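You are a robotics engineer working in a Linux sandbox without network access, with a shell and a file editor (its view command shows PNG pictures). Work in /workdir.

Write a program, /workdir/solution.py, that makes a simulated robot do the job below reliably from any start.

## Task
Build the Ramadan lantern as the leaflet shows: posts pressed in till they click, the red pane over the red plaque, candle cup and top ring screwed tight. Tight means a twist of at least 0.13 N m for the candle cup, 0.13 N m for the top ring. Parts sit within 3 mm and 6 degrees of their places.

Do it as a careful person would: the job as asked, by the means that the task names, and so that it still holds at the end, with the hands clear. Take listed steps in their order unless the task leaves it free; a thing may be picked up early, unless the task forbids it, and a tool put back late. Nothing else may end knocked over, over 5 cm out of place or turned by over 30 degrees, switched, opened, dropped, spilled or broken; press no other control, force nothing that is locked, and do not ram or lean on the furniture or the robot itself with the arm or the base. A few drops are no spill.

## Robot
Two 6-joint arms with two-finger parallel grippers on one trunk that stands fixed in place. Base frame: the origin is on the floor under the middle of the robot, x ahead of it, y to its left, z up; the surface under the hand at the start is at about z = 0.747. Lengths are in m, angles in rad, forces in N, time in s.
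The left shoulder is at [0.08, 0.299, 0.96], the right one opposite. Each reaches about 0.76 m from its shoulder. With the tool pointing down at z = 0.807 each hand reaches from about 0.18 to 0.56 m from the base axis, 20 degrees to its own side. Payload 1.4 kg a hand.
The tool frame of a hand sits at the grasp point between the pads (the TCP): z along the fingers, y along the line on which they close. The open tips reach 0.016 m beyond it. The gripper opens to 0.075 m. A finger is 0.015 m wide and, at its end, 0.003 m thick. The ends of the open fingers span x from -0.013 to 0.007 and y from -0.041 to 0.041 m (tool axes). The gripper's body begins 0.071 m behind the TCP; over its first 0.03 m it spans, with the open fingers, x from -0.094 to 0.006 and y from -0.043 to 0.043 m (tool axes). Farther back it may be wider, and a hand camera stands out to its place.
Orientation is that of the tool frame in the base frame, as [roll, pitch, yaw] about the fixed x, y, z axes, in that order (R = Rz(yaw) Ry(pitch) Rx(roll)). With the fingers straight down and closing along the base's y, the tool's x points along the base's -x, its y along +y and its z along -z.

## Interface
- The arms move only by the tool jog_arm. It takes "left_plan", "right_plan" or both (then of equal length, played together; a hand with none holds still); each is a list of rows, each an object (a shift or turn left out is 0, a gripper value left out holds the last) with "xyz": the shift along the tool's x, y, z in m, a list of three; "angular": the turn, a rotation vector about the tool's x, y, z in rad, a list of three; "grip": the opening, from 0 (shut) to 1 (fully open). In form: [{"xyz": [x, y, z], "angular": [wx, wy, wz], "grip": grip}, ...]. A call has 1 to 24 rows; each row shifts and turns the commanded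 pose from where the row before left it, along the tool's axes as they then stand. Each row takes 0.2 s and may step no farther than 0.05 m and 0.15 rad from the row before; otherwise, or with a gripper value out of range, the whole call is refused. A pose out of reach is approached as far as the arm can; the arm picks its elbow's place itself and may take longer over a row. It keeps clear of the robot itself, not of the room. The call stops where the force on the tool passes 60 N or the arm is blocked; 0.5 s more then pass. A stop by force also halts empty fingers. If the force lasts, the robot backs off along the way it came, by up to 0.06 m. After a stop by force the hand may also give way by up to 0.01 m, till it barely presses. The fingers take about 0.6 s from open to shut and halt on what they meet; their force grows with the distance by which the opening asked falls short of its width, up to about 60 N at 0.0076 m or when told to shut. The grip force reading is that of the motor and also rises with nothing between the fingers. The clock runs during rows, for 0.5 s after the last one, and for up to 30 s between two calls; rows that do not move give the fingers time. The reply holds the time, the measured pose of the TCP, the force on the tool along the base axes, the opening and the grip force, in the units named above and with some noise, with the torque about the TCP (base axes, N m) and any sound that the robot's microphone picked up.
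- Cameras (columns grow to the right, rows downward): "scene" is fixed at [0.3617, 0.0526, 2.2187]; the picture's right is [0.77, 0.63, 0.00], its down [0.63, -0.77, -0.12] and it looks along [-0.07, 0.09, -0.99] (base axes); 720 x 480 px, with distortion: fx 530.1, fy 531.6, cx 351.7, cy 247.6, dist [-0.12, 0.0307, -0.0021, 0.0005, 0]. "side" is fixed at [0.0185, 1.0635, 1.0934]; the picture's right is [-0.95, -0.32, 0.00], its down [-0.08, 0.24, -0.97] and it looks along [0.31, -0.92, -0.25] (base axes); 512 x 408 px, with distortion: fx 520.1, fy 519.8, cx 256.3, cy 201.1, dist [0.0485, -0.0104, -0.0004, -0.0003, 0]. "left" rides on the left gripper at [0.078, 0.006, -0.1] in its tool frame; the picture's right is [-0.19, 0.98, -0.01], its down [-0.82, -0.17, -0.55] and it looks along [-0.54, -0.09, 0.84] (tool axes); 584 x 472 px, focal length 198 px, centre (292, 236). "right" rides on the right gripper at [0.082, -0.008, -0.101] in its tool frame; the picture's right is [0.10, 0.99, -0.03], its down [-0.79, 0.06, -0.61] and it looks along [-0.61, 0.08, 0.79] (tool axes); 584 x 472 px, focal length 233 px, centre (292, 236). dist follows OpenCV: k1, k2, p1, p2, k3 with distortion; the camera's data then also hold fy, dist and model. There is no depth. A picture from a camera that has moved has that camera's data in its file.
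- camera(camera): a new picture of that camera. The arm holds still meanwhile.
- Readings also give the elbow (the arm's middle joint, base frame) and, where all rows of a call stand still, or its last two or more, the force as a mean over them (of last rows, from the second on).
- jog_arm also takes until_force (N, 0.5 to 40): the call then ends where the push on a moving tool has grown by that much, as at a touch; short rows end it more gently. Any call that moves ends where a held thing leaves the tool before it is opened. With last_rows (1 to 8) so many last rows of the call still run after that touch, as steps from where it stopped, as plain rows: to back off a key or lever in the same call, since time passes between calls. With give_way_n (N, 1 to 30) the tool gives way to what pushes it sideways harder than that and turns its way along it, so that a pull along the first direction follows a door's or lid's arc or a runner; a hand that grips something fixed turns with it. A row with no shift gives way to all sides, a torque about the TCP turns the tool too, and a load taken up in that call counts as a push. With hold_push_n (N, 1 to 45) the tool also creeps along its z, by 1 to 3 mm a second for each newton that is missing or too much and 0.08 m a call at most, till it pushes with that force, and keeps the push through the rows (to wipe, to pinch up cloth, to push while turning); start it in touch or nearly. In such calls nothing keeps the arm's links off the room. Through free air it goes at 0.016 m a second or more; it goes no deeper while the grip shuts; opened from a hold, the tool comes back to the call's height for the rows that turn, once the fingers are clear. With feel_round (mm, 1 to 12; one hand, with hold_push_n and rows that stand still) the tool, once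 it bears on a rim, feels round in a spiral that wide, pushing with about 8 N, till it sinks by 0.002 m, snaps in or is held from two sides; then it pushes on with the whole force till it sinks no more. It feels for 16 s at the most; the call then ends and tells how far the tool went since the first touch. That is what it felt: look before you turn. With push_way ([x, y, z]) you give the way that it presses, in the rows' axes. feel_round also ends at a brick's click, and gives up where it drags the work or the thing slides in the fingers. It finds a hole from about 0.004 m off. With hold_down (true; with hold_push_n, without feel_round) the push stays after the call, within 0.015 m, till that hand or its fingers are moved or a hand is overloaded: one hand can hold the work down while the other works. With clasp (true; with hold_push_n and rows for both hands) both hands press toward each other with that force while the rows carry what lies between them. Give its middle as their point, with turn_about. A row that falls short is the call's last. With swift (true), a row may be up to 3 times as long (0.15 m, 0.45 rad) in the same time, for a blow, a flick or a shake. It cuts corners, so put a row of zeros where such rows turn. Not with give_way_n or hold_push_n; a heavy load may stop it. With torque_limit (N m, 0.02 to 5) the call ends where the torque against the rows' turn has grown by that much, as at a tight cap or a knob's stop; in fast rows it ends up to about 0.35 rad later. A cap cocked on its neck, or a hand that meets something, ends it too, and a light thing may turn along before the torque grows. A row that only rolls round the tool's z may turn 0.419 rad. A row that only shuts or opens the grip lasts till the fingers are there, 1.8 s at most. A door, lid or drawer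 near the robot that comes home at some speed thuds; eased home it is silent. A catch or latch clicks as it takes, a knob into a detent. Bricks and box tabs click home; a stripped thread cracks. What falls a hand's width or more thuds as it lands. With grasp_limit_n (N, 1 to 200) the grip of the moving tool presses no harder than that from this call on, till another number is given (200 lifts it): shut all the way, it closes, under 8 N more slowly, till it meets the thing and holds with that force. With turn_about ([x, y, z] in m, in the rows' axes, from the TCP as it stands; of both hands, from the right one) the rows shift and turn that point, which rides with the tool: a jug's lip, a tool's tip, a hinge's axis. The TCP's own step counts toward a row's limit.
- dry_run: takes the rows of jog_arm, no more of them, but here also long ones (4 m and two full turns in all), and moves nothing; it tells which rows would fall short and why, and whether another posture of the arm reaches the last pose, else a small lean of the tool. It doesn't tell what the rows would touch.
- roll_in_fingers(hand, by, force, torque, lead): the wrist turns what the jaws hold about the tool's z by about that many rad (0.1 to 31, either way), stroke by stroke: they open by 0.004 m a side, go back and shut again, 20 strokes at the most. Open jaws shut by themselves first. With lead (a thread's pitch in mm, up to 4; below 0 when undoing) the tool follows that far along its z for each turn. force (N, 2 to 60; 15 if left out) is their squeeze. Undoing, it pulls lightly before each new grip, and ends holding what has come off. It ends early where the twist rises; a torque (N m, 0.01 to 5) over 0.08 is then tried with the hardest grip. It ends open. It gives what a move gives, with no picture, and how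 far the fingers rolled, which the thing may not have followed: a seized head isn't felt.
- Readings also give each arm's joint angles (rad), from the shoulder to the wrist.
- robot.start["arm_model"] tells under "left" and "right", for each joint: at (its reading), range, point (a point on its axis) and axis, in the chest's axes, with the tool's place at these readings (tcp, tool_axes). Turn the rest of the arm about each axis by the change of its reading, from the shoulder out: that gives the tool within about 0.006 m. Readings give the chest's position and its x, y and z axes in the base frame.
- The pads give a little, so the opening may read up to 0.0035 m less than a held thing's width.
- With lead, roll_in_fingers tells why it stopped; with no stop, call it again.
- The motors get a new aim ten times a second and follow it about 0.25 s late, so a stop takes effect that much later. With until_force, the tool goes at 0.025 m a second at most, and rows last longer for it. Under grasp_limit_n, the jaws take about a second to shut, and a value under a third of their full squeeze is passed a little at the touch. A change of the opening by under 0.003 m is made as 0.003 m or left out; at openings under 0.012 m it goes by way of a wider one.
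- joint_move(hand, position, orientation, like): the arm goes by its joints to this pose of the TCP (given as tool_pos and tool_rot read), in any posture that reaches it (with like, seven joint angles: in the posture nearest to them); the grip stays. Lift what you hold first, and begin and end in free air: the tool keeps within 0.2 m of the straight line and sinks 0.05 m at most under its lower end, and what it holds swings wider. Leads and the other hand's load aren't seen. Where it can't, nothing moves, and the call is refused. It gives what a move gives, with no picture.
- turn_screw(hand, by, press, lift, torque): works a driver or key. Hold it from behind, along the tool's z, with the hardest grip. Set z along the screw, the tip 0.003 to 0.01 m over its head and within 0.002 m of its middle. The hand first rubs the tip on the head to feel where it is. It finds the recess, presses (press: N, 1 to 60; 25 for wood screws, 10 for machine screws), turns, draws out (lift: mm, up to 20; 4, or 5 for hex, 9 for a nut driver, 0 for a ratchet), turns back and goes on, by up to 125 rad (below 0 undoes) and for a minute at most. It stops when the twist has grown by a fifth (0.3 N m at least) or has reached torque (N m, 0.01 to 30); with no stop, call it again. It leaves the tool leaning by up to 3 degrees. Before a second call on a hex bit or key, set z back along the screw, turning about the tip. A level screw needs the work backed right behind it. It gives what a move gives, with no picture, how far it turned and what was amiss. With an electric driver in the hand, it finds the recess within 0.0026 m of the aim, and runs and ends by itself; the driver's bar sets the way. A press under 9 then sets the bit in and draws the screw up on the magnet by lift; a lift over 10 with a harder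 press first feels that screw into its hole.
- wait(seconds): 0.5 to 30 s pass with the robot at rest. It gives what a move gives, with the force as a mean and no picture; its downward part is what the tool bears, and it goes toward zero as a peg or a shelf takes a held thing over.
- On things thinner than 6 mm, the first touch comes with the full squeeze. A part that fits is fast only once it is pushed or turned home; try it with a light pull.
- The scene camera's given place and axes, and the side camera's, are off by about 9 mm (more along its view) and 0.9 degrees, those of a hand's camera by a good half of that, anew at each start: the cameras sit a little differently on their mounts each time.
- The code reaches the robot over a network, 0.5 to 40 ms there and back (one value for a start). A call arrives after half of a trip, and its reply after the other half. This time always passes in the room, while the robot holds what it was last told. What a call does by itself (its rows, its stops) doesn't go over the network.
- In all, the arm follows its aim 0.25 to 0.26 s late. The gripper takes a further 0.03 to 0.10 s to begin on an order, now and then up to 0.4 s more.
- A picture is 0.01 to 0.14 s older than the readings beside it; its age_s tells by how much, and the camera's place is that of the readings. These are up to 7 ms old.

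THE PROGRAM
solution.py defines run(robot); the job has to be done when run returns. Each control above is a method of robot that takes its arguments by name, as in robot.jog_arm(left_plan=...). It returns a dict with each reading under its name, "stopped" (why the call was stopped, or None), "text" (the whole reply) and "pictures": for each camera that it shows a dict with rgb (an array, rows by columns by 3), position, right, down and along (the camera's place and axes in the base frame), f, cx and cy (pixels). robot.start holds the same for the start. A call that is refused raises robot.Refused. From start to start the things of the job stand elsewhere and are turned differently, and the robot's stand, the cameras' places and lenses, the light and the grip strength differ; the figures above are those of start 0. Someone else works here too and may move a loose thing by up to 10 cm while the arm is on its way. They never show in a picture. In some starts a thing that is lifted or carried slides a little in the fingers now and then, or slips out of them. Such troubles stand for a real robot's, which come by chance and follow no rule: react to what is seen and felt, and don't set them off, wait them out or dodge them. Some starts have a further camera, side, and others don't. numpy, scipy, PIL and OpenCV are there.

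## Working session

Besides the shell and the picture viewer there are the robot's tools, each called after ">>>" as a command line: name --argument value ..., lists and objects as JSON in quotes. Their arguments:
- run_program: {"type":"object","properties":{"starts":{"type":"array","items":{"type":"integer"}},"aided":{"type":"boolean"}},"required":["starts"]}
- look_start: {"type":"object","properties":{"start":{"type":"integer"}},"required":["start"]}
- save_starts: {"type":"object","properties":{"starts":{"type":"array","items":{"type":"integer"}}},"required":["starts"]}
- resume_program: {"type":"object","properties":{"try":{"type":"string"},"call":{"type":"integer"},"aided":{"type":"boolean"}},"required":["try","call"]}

Start 0 reads:
time: 0.0
left_tool_pos: [0.275, 0.2842, 0.9693]
left_tool_rot: [3.14, 0.002, 3.14]
left_force: [-0.3, 0.5, -0.2]
left_wrist_torque: [-0.02, 0.01, 0.0]
left_width: 0.075
left_grasp_force: 0.1
left_joint angles: [0.063, -0.049, 0.0, 1.915, 1.274, 1.573, 0.061]
left_elbow: [0.0669, 0.3001, 1.2242]
right_tool_pos: [0.2717, -0.0086, 0.97]
right_tool_rot: [3.14, -0.007, -3.138]
right_force: [-0.4, -0.6, 0.3]
right_wrist_torque: [-0.02, -0.06, -0.01]
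right_width: 0.075
right_grasp_force: 0.0
right_joint angles: [0.848, 0.457, 0.0, 1.302, 1.386, 1.564, 0.845]
right_elbow: [0.15, -0.1979, 1.1972]
chest position: [-0.0, 0.0001, 0.9601]
chest axes: [[1.0, 0.0, 0.0], [0.0, 1.0, 0.0], [0.0, 0.0, 1.0]]
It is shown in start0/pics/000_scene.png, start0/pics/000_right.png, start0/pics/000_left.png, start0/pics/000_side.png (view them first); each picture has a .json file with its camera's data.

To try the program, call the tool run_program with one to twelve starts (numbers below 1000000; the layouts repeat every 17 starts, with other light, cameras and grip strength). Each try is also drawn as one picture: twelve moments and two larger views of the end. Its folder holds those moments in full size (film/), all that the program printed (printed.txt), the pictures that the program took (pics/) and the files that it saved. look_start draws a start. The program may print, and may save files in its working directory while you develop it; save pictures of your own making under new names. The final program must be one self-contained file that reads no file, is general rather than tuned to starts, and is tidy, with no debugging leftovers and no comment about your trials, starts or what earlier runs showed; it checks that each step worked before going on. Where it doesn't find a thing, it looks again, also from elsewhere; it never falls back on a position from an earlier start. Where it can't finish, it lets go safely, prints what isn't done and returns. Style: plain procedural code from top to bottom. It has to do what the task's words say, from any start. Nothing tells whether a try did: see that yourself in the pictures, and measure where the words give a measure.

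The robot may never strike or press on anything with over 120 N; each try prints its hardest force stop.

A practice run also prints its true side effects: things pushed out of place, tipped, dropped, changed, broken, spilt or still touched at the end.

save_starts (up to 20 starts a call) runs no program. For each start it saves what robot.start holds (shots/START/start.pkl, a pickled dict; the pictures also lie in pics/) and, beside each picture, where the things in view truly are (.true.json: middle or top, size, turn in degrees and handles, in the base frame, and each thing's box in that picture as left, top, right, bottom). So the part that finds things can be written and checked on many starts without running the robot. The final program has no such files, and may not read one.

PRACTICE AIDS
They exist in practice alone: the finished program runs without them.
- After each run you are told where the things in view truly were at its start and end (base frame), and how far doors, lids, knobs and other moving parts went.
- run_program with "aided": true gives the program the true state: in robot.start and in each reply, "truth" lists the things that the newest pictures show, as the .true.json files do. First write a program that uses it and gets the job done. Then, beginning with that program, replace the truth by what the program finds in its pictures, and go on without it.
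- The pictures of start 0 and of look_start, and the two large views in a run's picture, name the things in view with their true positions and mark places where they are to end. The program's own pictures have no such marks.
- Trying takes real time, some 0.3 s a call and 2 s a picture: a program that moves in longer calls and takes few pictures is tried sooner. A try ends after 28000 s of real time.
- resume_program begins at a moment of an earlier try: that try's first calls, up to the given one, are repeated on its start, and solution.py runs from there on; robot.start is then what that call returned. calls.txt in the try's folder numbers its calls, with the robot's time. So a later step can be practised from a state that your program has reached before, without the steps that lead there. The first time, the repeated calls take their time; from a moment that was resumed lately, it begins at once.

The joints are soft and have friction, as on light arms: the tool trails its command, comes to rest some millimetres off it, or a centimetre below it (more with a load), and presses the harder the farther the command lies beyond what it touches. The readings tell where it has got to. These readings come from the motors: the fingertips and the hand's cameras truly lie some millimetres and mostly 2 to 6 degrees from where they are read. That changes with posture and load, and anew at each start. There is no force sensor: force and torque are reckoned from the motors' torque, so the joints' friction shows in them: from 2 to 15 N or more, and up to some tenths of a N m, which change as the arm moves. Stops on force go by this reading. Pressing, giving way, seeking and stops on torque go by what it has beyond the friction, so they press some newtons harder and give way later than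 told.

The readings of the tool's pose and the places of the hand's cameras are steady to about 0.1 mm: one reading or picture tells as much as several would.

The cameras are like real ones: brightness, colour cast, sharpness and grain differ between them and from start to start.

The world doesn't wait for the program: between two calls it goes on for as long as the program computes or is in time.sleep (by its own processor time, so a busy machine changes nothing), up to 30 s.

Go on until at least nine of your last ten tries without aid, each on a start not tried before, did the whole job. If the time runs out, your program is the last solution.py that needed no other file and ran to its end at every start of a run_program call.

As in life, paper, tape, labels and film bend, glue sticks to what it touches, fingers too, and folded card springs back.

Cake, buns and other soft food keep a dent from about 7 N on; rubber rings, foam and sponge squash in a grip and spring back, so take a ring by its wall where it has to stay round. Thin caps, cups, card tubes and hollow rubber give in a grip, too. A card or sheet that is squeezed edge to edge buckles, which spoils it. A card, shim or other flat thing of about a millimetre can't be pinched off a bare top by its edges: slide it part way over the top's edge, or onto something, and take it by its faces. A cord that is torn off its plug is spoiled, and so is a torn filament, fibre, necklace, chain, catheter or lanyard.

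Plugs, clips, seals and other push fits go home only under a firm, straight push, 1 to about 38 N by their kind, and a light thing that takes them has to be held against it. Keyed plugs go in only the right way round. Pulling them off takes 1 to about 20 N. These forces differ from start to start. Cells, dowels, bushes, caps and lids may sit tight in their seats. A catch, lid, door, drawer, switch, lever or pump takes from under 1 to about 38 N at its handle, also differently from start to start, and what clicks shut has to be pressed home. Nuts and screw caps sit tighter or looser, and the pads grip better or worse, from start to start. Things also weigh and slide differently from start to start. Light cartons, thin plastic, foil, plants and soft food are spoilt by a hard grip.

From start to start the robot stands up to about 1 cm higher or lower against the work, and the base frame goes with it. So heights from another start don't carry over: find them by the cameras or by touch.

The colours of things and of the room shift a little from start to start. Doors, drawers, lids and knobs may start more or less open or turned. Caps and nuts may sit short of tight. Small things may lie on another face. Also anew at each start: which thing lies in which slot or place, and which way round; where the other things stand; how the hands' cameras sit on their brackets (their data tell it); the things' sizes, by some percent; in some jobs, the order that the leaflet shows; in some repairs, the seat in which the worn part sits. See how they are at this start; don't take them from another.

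```bash
cd /workdir && ls -laR . | head -50 && cat start0/pics/*.json; nproc; free -g; python3 -c "import cv2, scipy, numpy; print(cv2.__version__, scipy.__version__, numpy.__version__)"
```

```text
.:
total 16
drwxr-xr-x  4 agent agent 4096 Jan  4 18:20 .
drwxr-xr-x 22 root  root  4096 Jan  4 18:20 ..
drwxr-xr-x  2 agent agent 4096 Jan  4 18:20 pics
drwxr-xr-x  3 agent agent 4096 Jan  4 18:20 start0

./pics:
total 8
drwxr-xr-x 2 agent agent 4096 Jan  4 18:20 .
drwxr-xr-x 4 agent agent 4096 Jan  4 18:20 ..

./start0:
total 12
drwxr-xr-x 3 agent agent 4096 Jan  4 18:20 .
drwxr-xr-x 4 agent agent 4096 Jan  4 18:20 ..
drwxr-xr-x 2 agent agent 4096 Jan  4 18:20 pics

./start0/pics:
total 1620
drwxr-xr-x 2 agent agent   4096 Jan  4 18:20 .
drwxr-xr-x 3 agent agent   4096 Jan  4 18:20 ..
-rw-r--r-- 1 agent agent    197 Jan  1  1970 000_left.json
-rw-r--r-- 1 agent agent 381069 Jan  1  1970 000_left.png
-rw-r--r-- 1 agent agent    199 Jan  1  1970 000_right.json
-rw-r--r-- 1 agent agent 354267 Jan  1  1970 000_right.png
-rw-r--r-- 1 agent agent    273 Jan  1  1970 000_scene.json
-rw-r--r-- 1 agent agent 578960 Jan  1  1970 000_scene.png
-rw-r--r-- 1 agent agent    278 Jan  1  1970 000_side.json
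-rw-r--r-- 1 agent agent 308203 Jan  1  1970 000_side.png
{"position": [0.1977, 0.2913, 1.0699], "right": [0.1917, 0.9813, 0.0148], "down": [0.8195, -0.1684, 0.5478], "along": [0.54, -0.0929, -0.8365], "f": 198.5, "cx": 292.0, "cy": 236.0, "age_s": 0.023}{"position": [0.1908, -0.0151, 1.0718], "right": [-0.0989, 0.9946, 0.0302], "down": [0.7916, 0.0603, 0.6081], "along": [0.6029, 0.0841, -0.7933], "f": 233.3, "cx": 292.0, "cy": 236.0, "age_s": 0.056}{"position": [0.3617, 0.0526, 2.2187], "right": [0.7733, 0.6341, 0.0], "down": [0.6298, -0.768, -0.1163], "along": [-0.0737, 0.0899, -0.9932], "f": 530.1, "cx": 351.7, "cy": 247.6, "fy": 531.6, "dist": [-0.12, 0.0307, -0.0021, 0.0005, 0], "model": "radial", "age_s": 0.087}{"position": [0.0185, 1.0635, 1.0934], "right": [-0.9479, -0.3184, 0.0], "down": [-0.0812, 0.2416, -0.967], "along": [0.3079, -0.9166, -0.2548], "f": 520.1, "cx": 256.3, "cy": 201.1, "fy": 519.8, "dist": [0.0485, -0.0104, -0.0004, -0.0003, 0], "model": "radial", "age_s": 0.083}2
               total        used        free      shared  buff/cache   available
Mem:               3           0           3           0           0           3
Swap:              0           0           0
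4.12.0 1.16.1 2.3.5
```

View /workdir/start0/pics/000_scene.png

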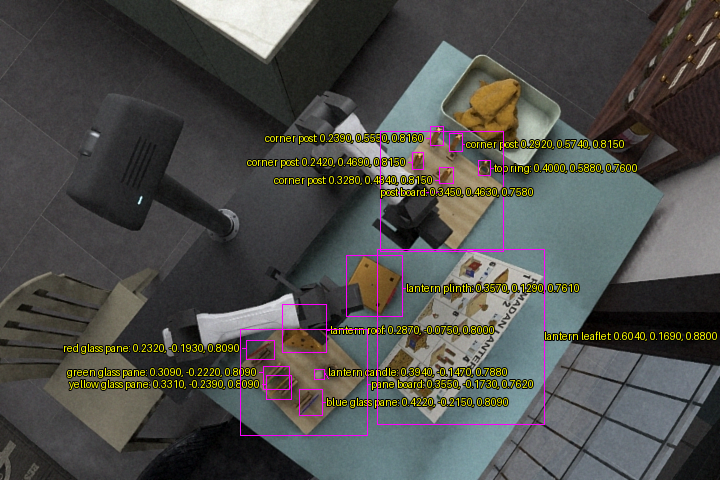

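View /workdir/start0/pics/000_right.png

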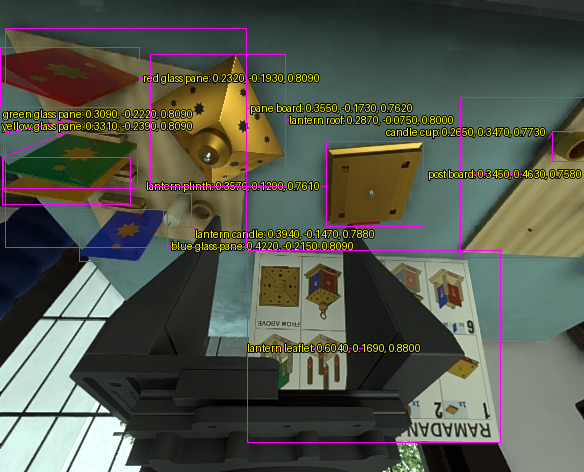

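View /workdir/start0/pics/000_left.png

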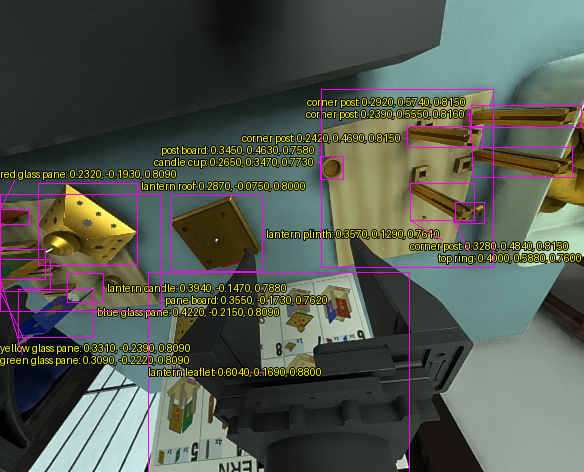

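View /workdir/start0/pics/000_side.png

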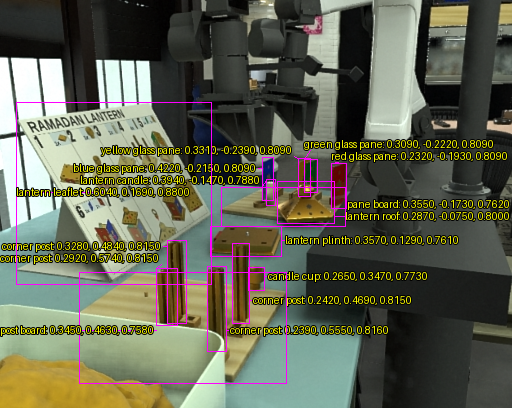

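>>> save_starts --starts '[0,1,2,3,4,5,6,7,8,9,10,11,12,13,14,15,16]'

```text
shots/0: start.pkl, pics/000_scene.true.json, pics/000_right.true.json, pics/000_left.true.json, pics/000_side.true.json
shots/1: start.pkl, pics/000_scene.true.json, pics/000_right.true.json, pics/000_left.true.json, pics/000_side.true.json
shots/2: start.pkl, pics/000_scene.true.json, pics/000_right.true.json, pics/000_left.true.json, pics/000_side.true.json
shots/3: start.pkl, pics/000_scene.true.json, pics/000_right.true.json, pics/000_left.true.json, pics/000_side.true.json
shots/4: start.pkl, pics/000_scene.true.json, pics/000_right.true.json, pics/000_left.true.json, pics/000_side.true.json
shots/5: start.pkl, pics/000_scene.true.json, pics/000_right.true.json, pics/000_left.true.json, pics/000_side.true.json
shots/6: start.pkl, pics/000_scene.true.json, pics/000_right.true.json, pics/000_left.true.json, pics/000_side.true.json
shots/7: start.pkl, pics/000_scene.true.json, pics/000_right.true.json, pics/000_left.true.json, pics/000_side.true.json
shots/8: start.pkl, pics/000_scene.true.json, pics/000_right.true.json, pics/000_left.true.json, pics/000_side.true.json
shots/9: start.pkl, pics/000_scene.true.json, pics/000_right.true.json, pics/000_left.true.json, pics/000_side.true.json
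shots/10: start.pkl, pics/000_scene.true.json, pics/000_right.true.json, pics/000_left.true.json, pics/000_side.true.json
shots/11: start.pkl, pics/000_scene.true.json, pics/000_right.true.json, pics/000_left.true.json, pics/000_side.true.json
shots/12: start.pkl, pics/000_scene.true.json, pics/000_right.true.json, pics/000_left.true.json, pics/000_side.true.json
shots/13: start.pkl, pics/000_scene.true.json, pics/000_right.true.json, pics/000_left.true.json, pics/000_side.true.json
shots/14: start.pkl, pics/000_scene.true.json, pics/000_right.true.json, pics/000_left.true.json, pics/000_side.true.json
shots/15: start.pkl, pics/000_scene.true.json, pics/000_right.true.json, pics/000_left.true.json, pics/000_side.true.json
shots/16: start.pkl, pics/000_scene.true.json, pics/000_right.true.json, pics/000_left.true.json, pics/000_side.true.json
```

```bash
cd /workdir && ls shots/0/pics && cat shots/0/pics/000_scene.true.json; echo; cat shots/0/pics/000_left.true.json; python3 -c "
import pickle
d=pickle.load(open('shots/0/start.pkl','rb'))
for k,v in d.items():
    if k=='pictures':
        for c,p in v.items(): print(c,{a:(b if a!='rgb' else b.shape) for a,b in p.items()})
    else: print(k,v)
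"
```

```text
000_left.json
000_left.png
000_left.true.json
000_right.json
000_right.png
000_right.true.json
000_scene.json
000_scene.png
000_scene.true.json
000_side.json
000_side.png
000_side.true.json
{"time_s": 0.0, "things": [{"name": "lantern plinth", "centre": [0.357, 0.129, 0.761], "size": [0.124, 0.126, 0.028], "yaw": 100.0, "tilt": 0, "foot_top_z": [0.747, 0.775], "box": [346, 255, 402, 316]}, {"name": "lantern candle", "centre": [0.394, -0.147, 0.788], "size": [0.021, 0.021, 0.058], "yaw": -9.0, "tilt": 0, "foot_top_z": [0.758, 0.817], "box": [314, 369, 324, 379]}, {"name": "red glass pane", "centre": [0.232, -0.193, 0.809], "size": [0.07, 0.003, 0.102], "yaw": -107.0, "tilt": 0, "foot_top_z": [0.758, 0.86], "box": [246, 340, 274, 359]}, {"name": "blue glass pane", "centre": [0.422, -0.215, 0.809], "size": [0.07, 0.003, 0.102], "yaw": 86.0, "tilt": 0, "foot_top_z": [0.758, 0.86], "box": [299, 389, 322, 415]}, {"name": "yellow glass pane", "centre": [0.331, -0.239, 0.809], "size": [0.07, 0.003, 0.102], "yaw": 83.0, "tilt": 0, "foot_top_z": [0.758, 0.86], "box": [266, 375, 291, 399]}, {"name": "green glass pane", "centre": [0.309, -0.222, 0.809], "size": [0.07, 0.003, 0.102], "yaw": -100.0, "tilt": 0, "foot_top_z": [0.758, 0.86], "box": [263, 366, 289, 389]}, {"name": "lantern roof", "centre": [0.287, -0.075, 0.8], "size": [0.113, 0.113, 0.083], "yaw": 28.0, "tilt": 0, "foot_top_z": [0.758, 0.841], "box": [282, 304, 326, 352]}, {"name": "candle cup", "centre": [0.265, 0.347, 0.773], "size": [0.03, 0.03, 0.03], "yaw": -63.0, "tilt": 0, "foot_top_z": [0.758, 0.788]}, {"name": "corner post", "centre": [0.239, 0.555, 0.816], "size": [0.015, 0.015, 0.114], "yaw": -89.0, "tilt": 0, "foot_top_z": [0.759, 0.873], "box": [430, 126, 443, 145]}, {"name": "corner post", "centre":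 [0.242, 0.469, 0.815], "size": [0.015, 0.015, 0.114], "yaw": -99.0, "tilt": 0, "foot_top_z": [0.758, 0.872], "box": [412, 152, 423, 169]}, {"name": "corner post", "centre": [0.292, 0.574, 0.815], "size": [0.015, 0.015, 0.114], "yaw": 98.0, "tilt": 0, "foot_top_z": [0.758, 0.872], "box": [449, 133, 462, 151]}, {"name": "corner post", "centre": [0.328, 0.484, 0.815], "size": [0.015, 0.015, 0.114], "yaw": 78.0, "tilt": 0, "foot_top_z": [0.758, 0.872], "box": [439, 167, 453, 183]}, {"name": "top ring", "centre": [0.4, 0.588, 0.76], "size": [0.034, 0.021, 0.044], "yaw": 19.0, "tilt": 82, "foot_top_z": [0.746, 0.774], "box": [478, 160, 490, 175]}, {"name": "post board", "centre": [0.345, 0.463, 0.758], "size": [0.236, 0.264, 0.023], "yaw": -89.0, "tilt": 0, "foot_top_z": [0.747, 0.77], "box": [380, 131, 503, 251]}, {"name": "pane board", "centre": [0.355, -0.173, 0.762], "size": [0.236, 0.264, 0.03], "yaw": -97.0, "tilt": 0, "foot_top_z": [0.747, 0.777], "box": [240, 329, 367, 435]}, {"name": "lantern leaflet", "centre": [0.604, 0.169, 0.88], "size": [0.42, 0.193, 0.265], "yaw": -89.0, "tilt": 0, "foot_top_z": [0.747, 1.012], "box": [377, 249, 544, 424]}]}
{"time_s": 0.0, "things": [{"name": "lantern plinth", "centre": [0.357, 0.129, 0.761], "size": [0.124, 0.126, 0.028], "yaw": 100.0, "tilt": 0, "foot_top_z": [0.747, 0.775], "box": [171, 195, 262, 271]}, {"name": "lantern candle", "centre": [0.394, -0.147, 0.788], "size": [0.021, 0.021, 0.058], "yaw": -9.0, "tilt": 0, "foot_top_z": [0.758, 0.817], "box": [67, 273, 103, 302]}, {"name": "red glass pane", "centre": [0.232, -0.193, 0.809], "size": [0.07, 0.003, 0.102], "yaw": -107.0, "tilt": 0, "foot_top_z": [0.758, 0.86], "box": [0, 209, 29, 224]}, {"name": "blue glass pane", "centre": [0.422, -0.215, 0.809], "size": [0.07, 0.003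, 0.102], "yaw": 86.0, "tilt": 0, "foot_top_z": [0.758, 0.86], "box": [18, 289, 93, 337]}, {"name": "yellow glass pane", "centre": [0.331, -0.239, 0.809], "size": [0.07, 0.003, 0.102], "yaw": 83.0, "tilt": 0, "foot_top_z": [0.758, 0.86], "box": [0, 259, 50, 291]}, {"name": "green glass pane", "centre": [0.309, -0.222, 0.809], "size": [0.07, 0.003, 0.102], "yaw": -100.0, "tilt": 0, "foot_top_z": [0.758, 0.86], "box": [0, 249, 45, 279]}, {"name": "lantern roof", "centre": [0.287, -0.075, 0.8], "size": [0.113, 0.113, 0.083], "yaw": 28.0, "tilt": 0, "foot_top_z": [0.758, 0.841], "box": [38, 183, 137, 265]}, {"name": "candle cup", "centre": [0.265, 0.347, 0.773], "size": [0.03, 0.03, 0.03], "yaw": -63.0, "tilt": 0, "foot_top_z": [0.758, 0.788], "box": [320, 156, 343, 179]}, {"name": "corner post", "centre": [0.239, 0.555, 0.816], "size": [0.015, 0.015, 0.114], "yaw": -89.0, "tilt": 0, "foot_top_z": [0.759, 0.873], "box": [471, 105, 581, 127]}, {"name": "corner post", "centre": [0.242, 0.469, 0.815], "size": [0.015, 0.015, 0.114], "yaw": -99.0, "tilt": 0, "foot_top_z": [0.758, 0.872], "box": [407, 126, 482, 147]}, {"name": "corner post", "centre": [0.292, 0.574, 0.815], "size": [0.015, 0.015, 0.114], "yaw": 98.0, "tilt": 0, "foot_top_z": [0.758, 0.872], "box": [472, 147, 572, 177]}, {"name": "corner post", "centre": [0.328, 0.484, 0.815], "size": [0.015, 0.015, 0.114], "yaw": 78.0, "tilt": 0, "foot_top_z": [0.758, 0.872], "box": [410, 183, 474, 220]}, {"name": "top ring", "centre": [0.4, 0.588, 0.76], "size": [0.034, 0.021, 0.044], "yaw": 19.0, "tilt": 82, "foot_top_z": [0.746, 0.774], "box": [455, 202, 484, 223]}, {"name": "post board", "centre": [0.345, 0.463, 0.758], "size": [0.236, 0.264, 0.023], "yaw": -89.0, "tilt": 0, "foot_top_z": [0.747, 0.77], "box": [321, 89, 493, 267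]}, {"name": "pane board", "centre": [0.355, -0.173, 0.762], "size": [0.236, 0.264, 0.03], "yaw": -97.0, "tilt": 0, "foot_top_z": [0.747, 0.777], "box": [0, 194, 161, 311]}, {"name": "lantern leaflet", "centre": [0.604, 0.169, 0.88], "size": [0.42, 0.193, 0.265], "yaw": -89.0, "tilt": 0, "foot_top_z": [0.747, 1.012], "box": [148, 272, 409, 472]}]}stopped None
text time: 0.0
left_tool_pos: [0.275, 0.2842, 0.9693]
left_tool_rot: [3.14, 0.002, 3.14]
left_force: [-0.3, 0.5, -0.2]
left_wrist_torque: [-0.02, 0.01, 0.0]
left_width: 0.075
left_grasp_force: 0.1
left_joint angles: [0.063, -0.049, 0.0, 1.915, 1.274, 1.573, 0.061]
left_elbow: [0.0669, 0.3001, 1.2242]
right_tool_pos: [0.2717, -0.0086, 0.97]
right_tool_rot: [3.14, -0.007, -3.138]
right_force: [-0.4, -0.6, 0.3]
right_wrist_torque: [-0.02, -0.06, -0.01]
right_width: 0.075
right_grasp_force: 0.0
right_joint angles: [0.848, 0.457, 0.0, 1.302, 1.386, 1.564, 0.845]
right_elbow: [0.15, -0.1979, 1.1972]
chest position: [-0.0, 0.0001, 0.9601]
chest axes: [[1.0, 0.0, 0.0], [0.0, 1.0, 0.0], [0.0, 0.0, 1.0]]
time 0.0
left_tool_pos [0.275, 0.2842, 0.9693]
left_tool_rot [3.14, 0.002, 3.14]
left_force [-0.3, 0.5, -0.2]
left_wrist_torque [-0.02, 0.01, 0.0]
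left_width 0.075
left_grasp_force 0.1
left_joint angles [0.063, -0.049, 0.0, 1.915, 1.274, 1.573, 0.061]
left_elbow [0.0669, 0.3001, 1.2242]
right_tool_pos [0.2717, -0.0086, 0.97]
right_tool_rot [3.14, -0.007, -3.138]
right_force [-0.4, -0.6, 0.3]
right_wrist_torque [-0.02, -0.06, -0.01]
right_width 0.075
right_grasp_force 0.0
right_joint angles [0.848, 0.457, 0.0, 1.302, 1.386, 1.564, 0.845]
right_elbow [0.15, -0.1979, 1.1972]
chest position [-0.0, 0.0001, 0.9601]
chest axes [[1.0, 0.0, 0.0], [0.0, 1.0, 0.0], [0.0, 0.0, 1.0]]
scene {'position': array([0.3617, 0.0526, 2.2187]), 'right': array([0.7733, 0.6341, 0.    ]), 'down': array([ 0.6298, -0.768 , -0.1163]), 'along': array([-0.0737,  0.0899, -0.9932]), 'f': 530.1, 'cx': 351.7, 'cy': 247.6, 'fy': 531.6, 'dist': array([-0.12  ,  0.0307, -0.0021,  0.0005,  0.    ]), 'model': 'radial', 'age_s': 0.087, 'rgb': (480, 720, 3)}
right {'position': array([ 0.1908, -0.0151,  1.0718]), 'right': array([-0.0989,  0.9946,  0.0302]), 'down': array([0.7916, 0.0603, 0.6081]), 'along': array([ 0.6029,  0.0841, -0.7933]), 'f': 233.3, 'cx': 292.0, 'cy': 236.0, 'age_s': 0.056, 'rgb': (472, 584, 3)}
left {'position': array([0.1977, 0.2913, 1.0699]), 'right': array([0.1917, 0.9813, 0.0148]), 'down': array([ 0.8195, -0.1684,  0.5478]), 'along': array([ 0.54  , -0.0929, -0.8365]), 'f': 198.5, 'cx': 292.0, 'cy': 236.0, 'age_s': 0.023, 'rgb': (472, 584, 3)}
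side {'position': array([0.0185, 1.0635, 1.0934]), 'right': array([-0.9479, -0.3184,  0.    ]), 'down': array([-0.0812,  0.2416, -0.967 ]), 'along': array([ 0.3079, -0.9166, -0.2548]), 'f': 520.1, 'cx': 256.3, 'cy': 201.1, 'fy': 519.8, 'dist': array([ 0.0485, -0.0104, -0.0004, -0.0003,  0.    ]), 'model': 'radial', 'age_s': 0.083, 'rgb': (408, 512, 3)}
arm_model {'left': {'at': [0.06231, -0.04817, 0.0, 1.91445, 1.27374, 1.57307, 0.06109], 'range': [[-2.58309, 3.01942], [-1.53589, 2.05949], [0.0, 0.0], [0.03491, 3.05433], [-1.53589, 1.53589], [0.03491, 3.10669], [-2.05949, 2.05949]], 'point': [[0.06, 0.3, -0.0409], [0.08, 0.2987, 0.0], [0.08, 0.2987, 0.0], [0.0673, 0.2995, 0.2637], [0.3186, 0.2839, 0.2497], [0.3582, 0.2814, 0.1758], [0.3188, 0.284, 0.1404]], 'axis': [[0.0, 0.0, -1.0], [0.0622, 0.9981, 0.0], [0.0, 0.0, 0.0], [0.0622, 0.9981, 0.0], [0.0622, 0.9981, 0.0], [0.9981, -0.0622, 0.0016], [-0.0017, -0.0021, 1.0]], 'slides': [False, False, False, False, False, False, False], 'tcp': [0.275, 0.2843, 0.0094], 'tool_axes': [[-1.0, 0.0011, -0.0017], [0.0011, 1.0, 0.0021], [0.0017, 0.0021, -1.0]]}, 'right': {'at': [0.84823, 0.45728, 0.0, 1.30184, 1.38527, 1.56434, 0.84474], 'range': [[-2.58309, 3.01942], [-1.53589, 2.05949], [0.0, 0.0], [0.03491, 3.05433], [-1.53589, 1.53589], [0.03491, 3.10669], [-2.05949, 2.05949]], 'point': [[0.06, -0.3, -0.0409], [0.0732, -0.285, 0.0], [0.0732, -0.285, 0.0], [0.1503, -0.1976, 0.2369], [0.3169, -0.0086, 0.25], [0.3429, 0.0208, 0.1758], [0.3165, -0.0087, 0.1407]], 'axis': [[0.0, 0.0, 1.0], [-0.7501, 0.6614, 0.0], [0.0, 0.0, 0.0], [-0.7501, 0.6614, 0.0], [-0.7501, 0.6614, 0.0], [-0.6614, -0.7501, 0.0028], [-0.0068, 0.0022, -1.0]], 'slides': [False, False, False, False, False, False, False], 'tcp': [0.2717, -0.0086, 0.01], 'tool_axes': [[-1.0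, -0.0034, 0.0067], [-0.0034, 1.0, 0.0023], [-0.0068, 0.0022, -1.0]]}}
```

```bash
cd /workdir && mkdir -p tools view && cat > tools/summ.py <<'E'
import json,pickle,glob,numpy as np
for s in range(17):
    d=pickle.load(open(f'shots/{s}/start.pkl','rb'))
    th={}
    for f in sorted(glob.glob(f'shots/{s}/pics/*.true.json')):
        for t in json.load(open(f))['things']:
            th[(t['name'],tuple(t['centre']))]=t
    print('---',s,{c:(p['rgb'].shape[:2],p['f']) for c,p in d['pictures'].items()}, d['left_tool_pos'],d['right_tool_pos'], d['pictures']['scene']['position'])
    for k in sorted(th):
        t=th[k]; print('   ',t['name'].ljust(18),t['centre'],t['size'],t['yaw'],t['tilt'],t['foot_top_z'])
E
python3 tools/summ.py > view/summ.txt; head -110 view/summ.txt
```

```text
--- 0 {'scene': ((480, 720), 530.1), 'right': ((472, 584), 233.3), 'left': ((472, 584), 198.5), 'side': ((408, 512), 520.1)} [0.275, 0.2842, 0.9693] [0.2717, -0.0086, 0.97] [0.3617 0.0526 2.2187]
    blue glass pane    [0.422, -0.215, 0.809] [0.07, 0.003, 0.102] 86.0 0 [0.758, 0.86]
    candle cup         [0.265, 0.347, 0.773] [0.03, 0.03, 0.03] -63.0 0 [0.758, 0.788]
    corner post        [0.239, 0.555, 0.816] [0.015, 0.015, 0.114] -89.0 0 [0.759, 0.873]
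    corner post        [0.242, 0.469, 0.815] [0.015, 0.015, 0.114] -99.0 0 [0.758, 0.872]
    corner post        [0.292, 0.574, 0.815] [0.015, 0.015, 0.114] 98.0 0 [0.758, 0.872]
    corner post        [0.328, 0.484, 0.815] [0.015, 0.015, 0.114] 78.0 0 [0.758, 0.872]
    green glass pane   [0.309, -0.222, 0.809] [0.07, 0.003, 0.102] -100.0 0 [0.758, 0.86]
    lantern candle     [0.394, -0.147, 0.788] [0.021, 0.021, 0.058] -9.0 0 [0.758, 0.817]
    lantern leaflet    [0.604, 0.169, 0.88] [0.42, 0.193, 0.265] -89.0 0 [0.747, 1.012]
    lantern plinth     [0.357, 0.129, 0.761] [0.124, 0.126, 0.028] 100.0 0 [0.747, 0.775]
    lantern roof       [0.287, -0.075, 0.8] [0.113, 0.113, 0.083] 28.0 0 [0.758, 0.841]
    pane board         [0.355, -0.173, 0.762] [0.236, 0.264, 0.03] -97.0 0 [0.747, 0.777]
    post board         [0.345, 0.463, 0.758] [0.236, 0.264, 0.023] -89.0 0 [0.747, 0.77]
    red glass pane     [0.232, -0.193, 0.809] [0.07, 0.003, 0.102] -107.0 0 [0.758, 0.86]
    top ring           [0.4, 0.588, 0.76] [0.034, 0.021, 0.044] 19.0 82 [0.746, 0.774]
    yellow glass pane  [0.331, -0.239, 0.809] [0.07, 0.003, 0.102] 83.0 0 [0.758, 0.86]
--- 1 {'scene': ((480, 720), 622.9), 'right': ((472, 584), 209.1), 'left': ((472, 584), 184.2), 'side': ((408, 512), 451.4)} [0.1949, 0.5209, 0.9752] [0.2729, -0.0057, 0.9759] [-0.0335 -0.1356  2.1309]
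    blue glass pane    [0.474, -0.23, 0.82] [0.077, 0.003, 0.111] 101.0 0 [0.764, 0.876]
    candle cup         [0.543, 0.33, 0.781] [0.033, 0.033, 0.033] -4.0 0 [0.764, 0.797]
    corner post        [0.322, 0.536, 0.827] [0.017, 0.017, 0.125] 175.0 0 [0.764, 0.889]
    corner post        [0.323, 0.486, 0.828] [0.017, 0.017, 0.125] -92.0 0 [0.765, 0.89]
    corner post        [0.372, 0.476, 0.827] [0.017, 0.017, 0.125] 76.0 0 [0.764, 0.889]
    corner post        [0.394, 0.529, 0.827] [0.017, 0.017, 0.125] 99.0 0 [0.764, 0.889]
    green glass pane   [0.379, -0.235, 0.82] [0.077, 0.003, 0.111] 90.0 0 [0.764, 0.876]
    lantern candle     [0.562, -0.277, 0.796] [0.023, 0.023, 0.064] -27.0 0 [0.764, 0.828]
    lantern plinth     [0.449, 0.159, 0.767] [0.136, 0.138, 0.031] 58.0 0 [0.752, 0.783]
    lantern roof       [0.405, -0.094, 0.81] [0.124, 0.124, 0.091] 7.0 0 [0.764, 0.855]
    pane board         [0.437, -0.173, 0.769] [0.258, 0.289, 0.033] -90.0 0 [0.752, 0.785]
    post board         [0.435, 0.451, 0.764] [0.258, 0.289, 0.025] -92.0 0 [0.752, 0.777]
    red glass pane     [0.439, -0.235, 0.82] [0.077, 0.003, 0.111] -90.0 0 [0.764, 0.876]Traceback (most recent call last):
  File "/workdir/tools/summ.py", line 10, in <module>
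    t=th[k]; print('   ',t['name'].ljust(18),t['centre'],t['size'],t['yaw'],t['tilt'],t['foot_top_z'])
                                                         ~^^^^^^^^
KeyError: 'size'
```

```bash
cd /workdir && grep -e '---' view/summ.txt; for n in plinth leaflet "post board" "pane board" "top ring" "candle cup" "lantern candle" roof; do grep "$n" view/summ.txt; done
```

```text
--- 0 {'scene': ((480, 720), 530.1), 'right': ((472, 584), 233.3), 'left': ((472, 584), 198.5), 'side': ((408, 512), 520.1)} [0.275, 0.2842, 0.9693] [0.2717, -0.0086, 0.97] [0.3617 0.0526 2.2187]
--- 1 {'scene': ((480, 720), 622.9), 'right': ((472, 584), 209.1), 'left': ((472, 584), 184.2), 'side': ((408, 512), 451.4)} [0.1949, 0.5209, 0.9752] [0.2729, -0.0057, 0.9759] [-0.0335 -0.1356  2.1309]
    lantern plinth     [0.357, 0.129, 0.761] [0.124, 0.126, 0.028] 100.0 0 [0.747, 0.775]
    lantern plinth     [0.449, 0.159, 0.767] [0.136, 0.138, 0.031] 58.0 0 [0.752, 0.783]
    lantern leaflet    [0.604, 0.169, 0.88] [0.42, 0.193, 0.265] -89.0 0 [0.747, 1.012]
    post board         [0.345, 0.463, 0.758] [0.236, 0.264, 0.023] -89.0 0 [0.747, 0.77]
    post board         [0.435, 0.451, 0.764] [0.258, 0.289, 0.025] -92.0 0 [0.752, 0.777]
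    pane board         [0.355, -0.173, 0.762] [0.236, 0.264, 0.03] -97.0 0 [0.747, 0.777]
    pane board         [0.437, -0.173, 0.769] [0.258, 0.289, 0.033] -90.0 0 [0.752, 0.785]
    top ring           [0.4, 0.588, 0.76] [0.034, 0.021, 0.044] 19.0 82 [0.746, 0.774]
    candle cup         [0.265, 0.347, 0.773] [0.03, 0.03, 0.03] -63.0 0 [0.758, 0.788]
    candle cup         [0.543, 0.33, 0.781] [0.033, 0.033, 0.033] -4.0 0 [0.764, 0.797]
    lantern candle     [0.394, -0.147, 0.788] [0.021, 0.021, 0.058] -9.0 0 [0.758, 0.817]
    lantern candle     [0.562, -0.277, 0.796] [0.023, 0.023, 0.064] -27.0 0 [0.764, 0.828]
    lantern roof       [0.287, -0.075, 0.8] [0.113, 0.113, 0.083] 28.0 0 [0.758, 0.841]
    lantern roof       [0.405, -0.094, 0.81] [0.124, 0.124, 0.091] 7.0 0 [0.764, 0.855]
```

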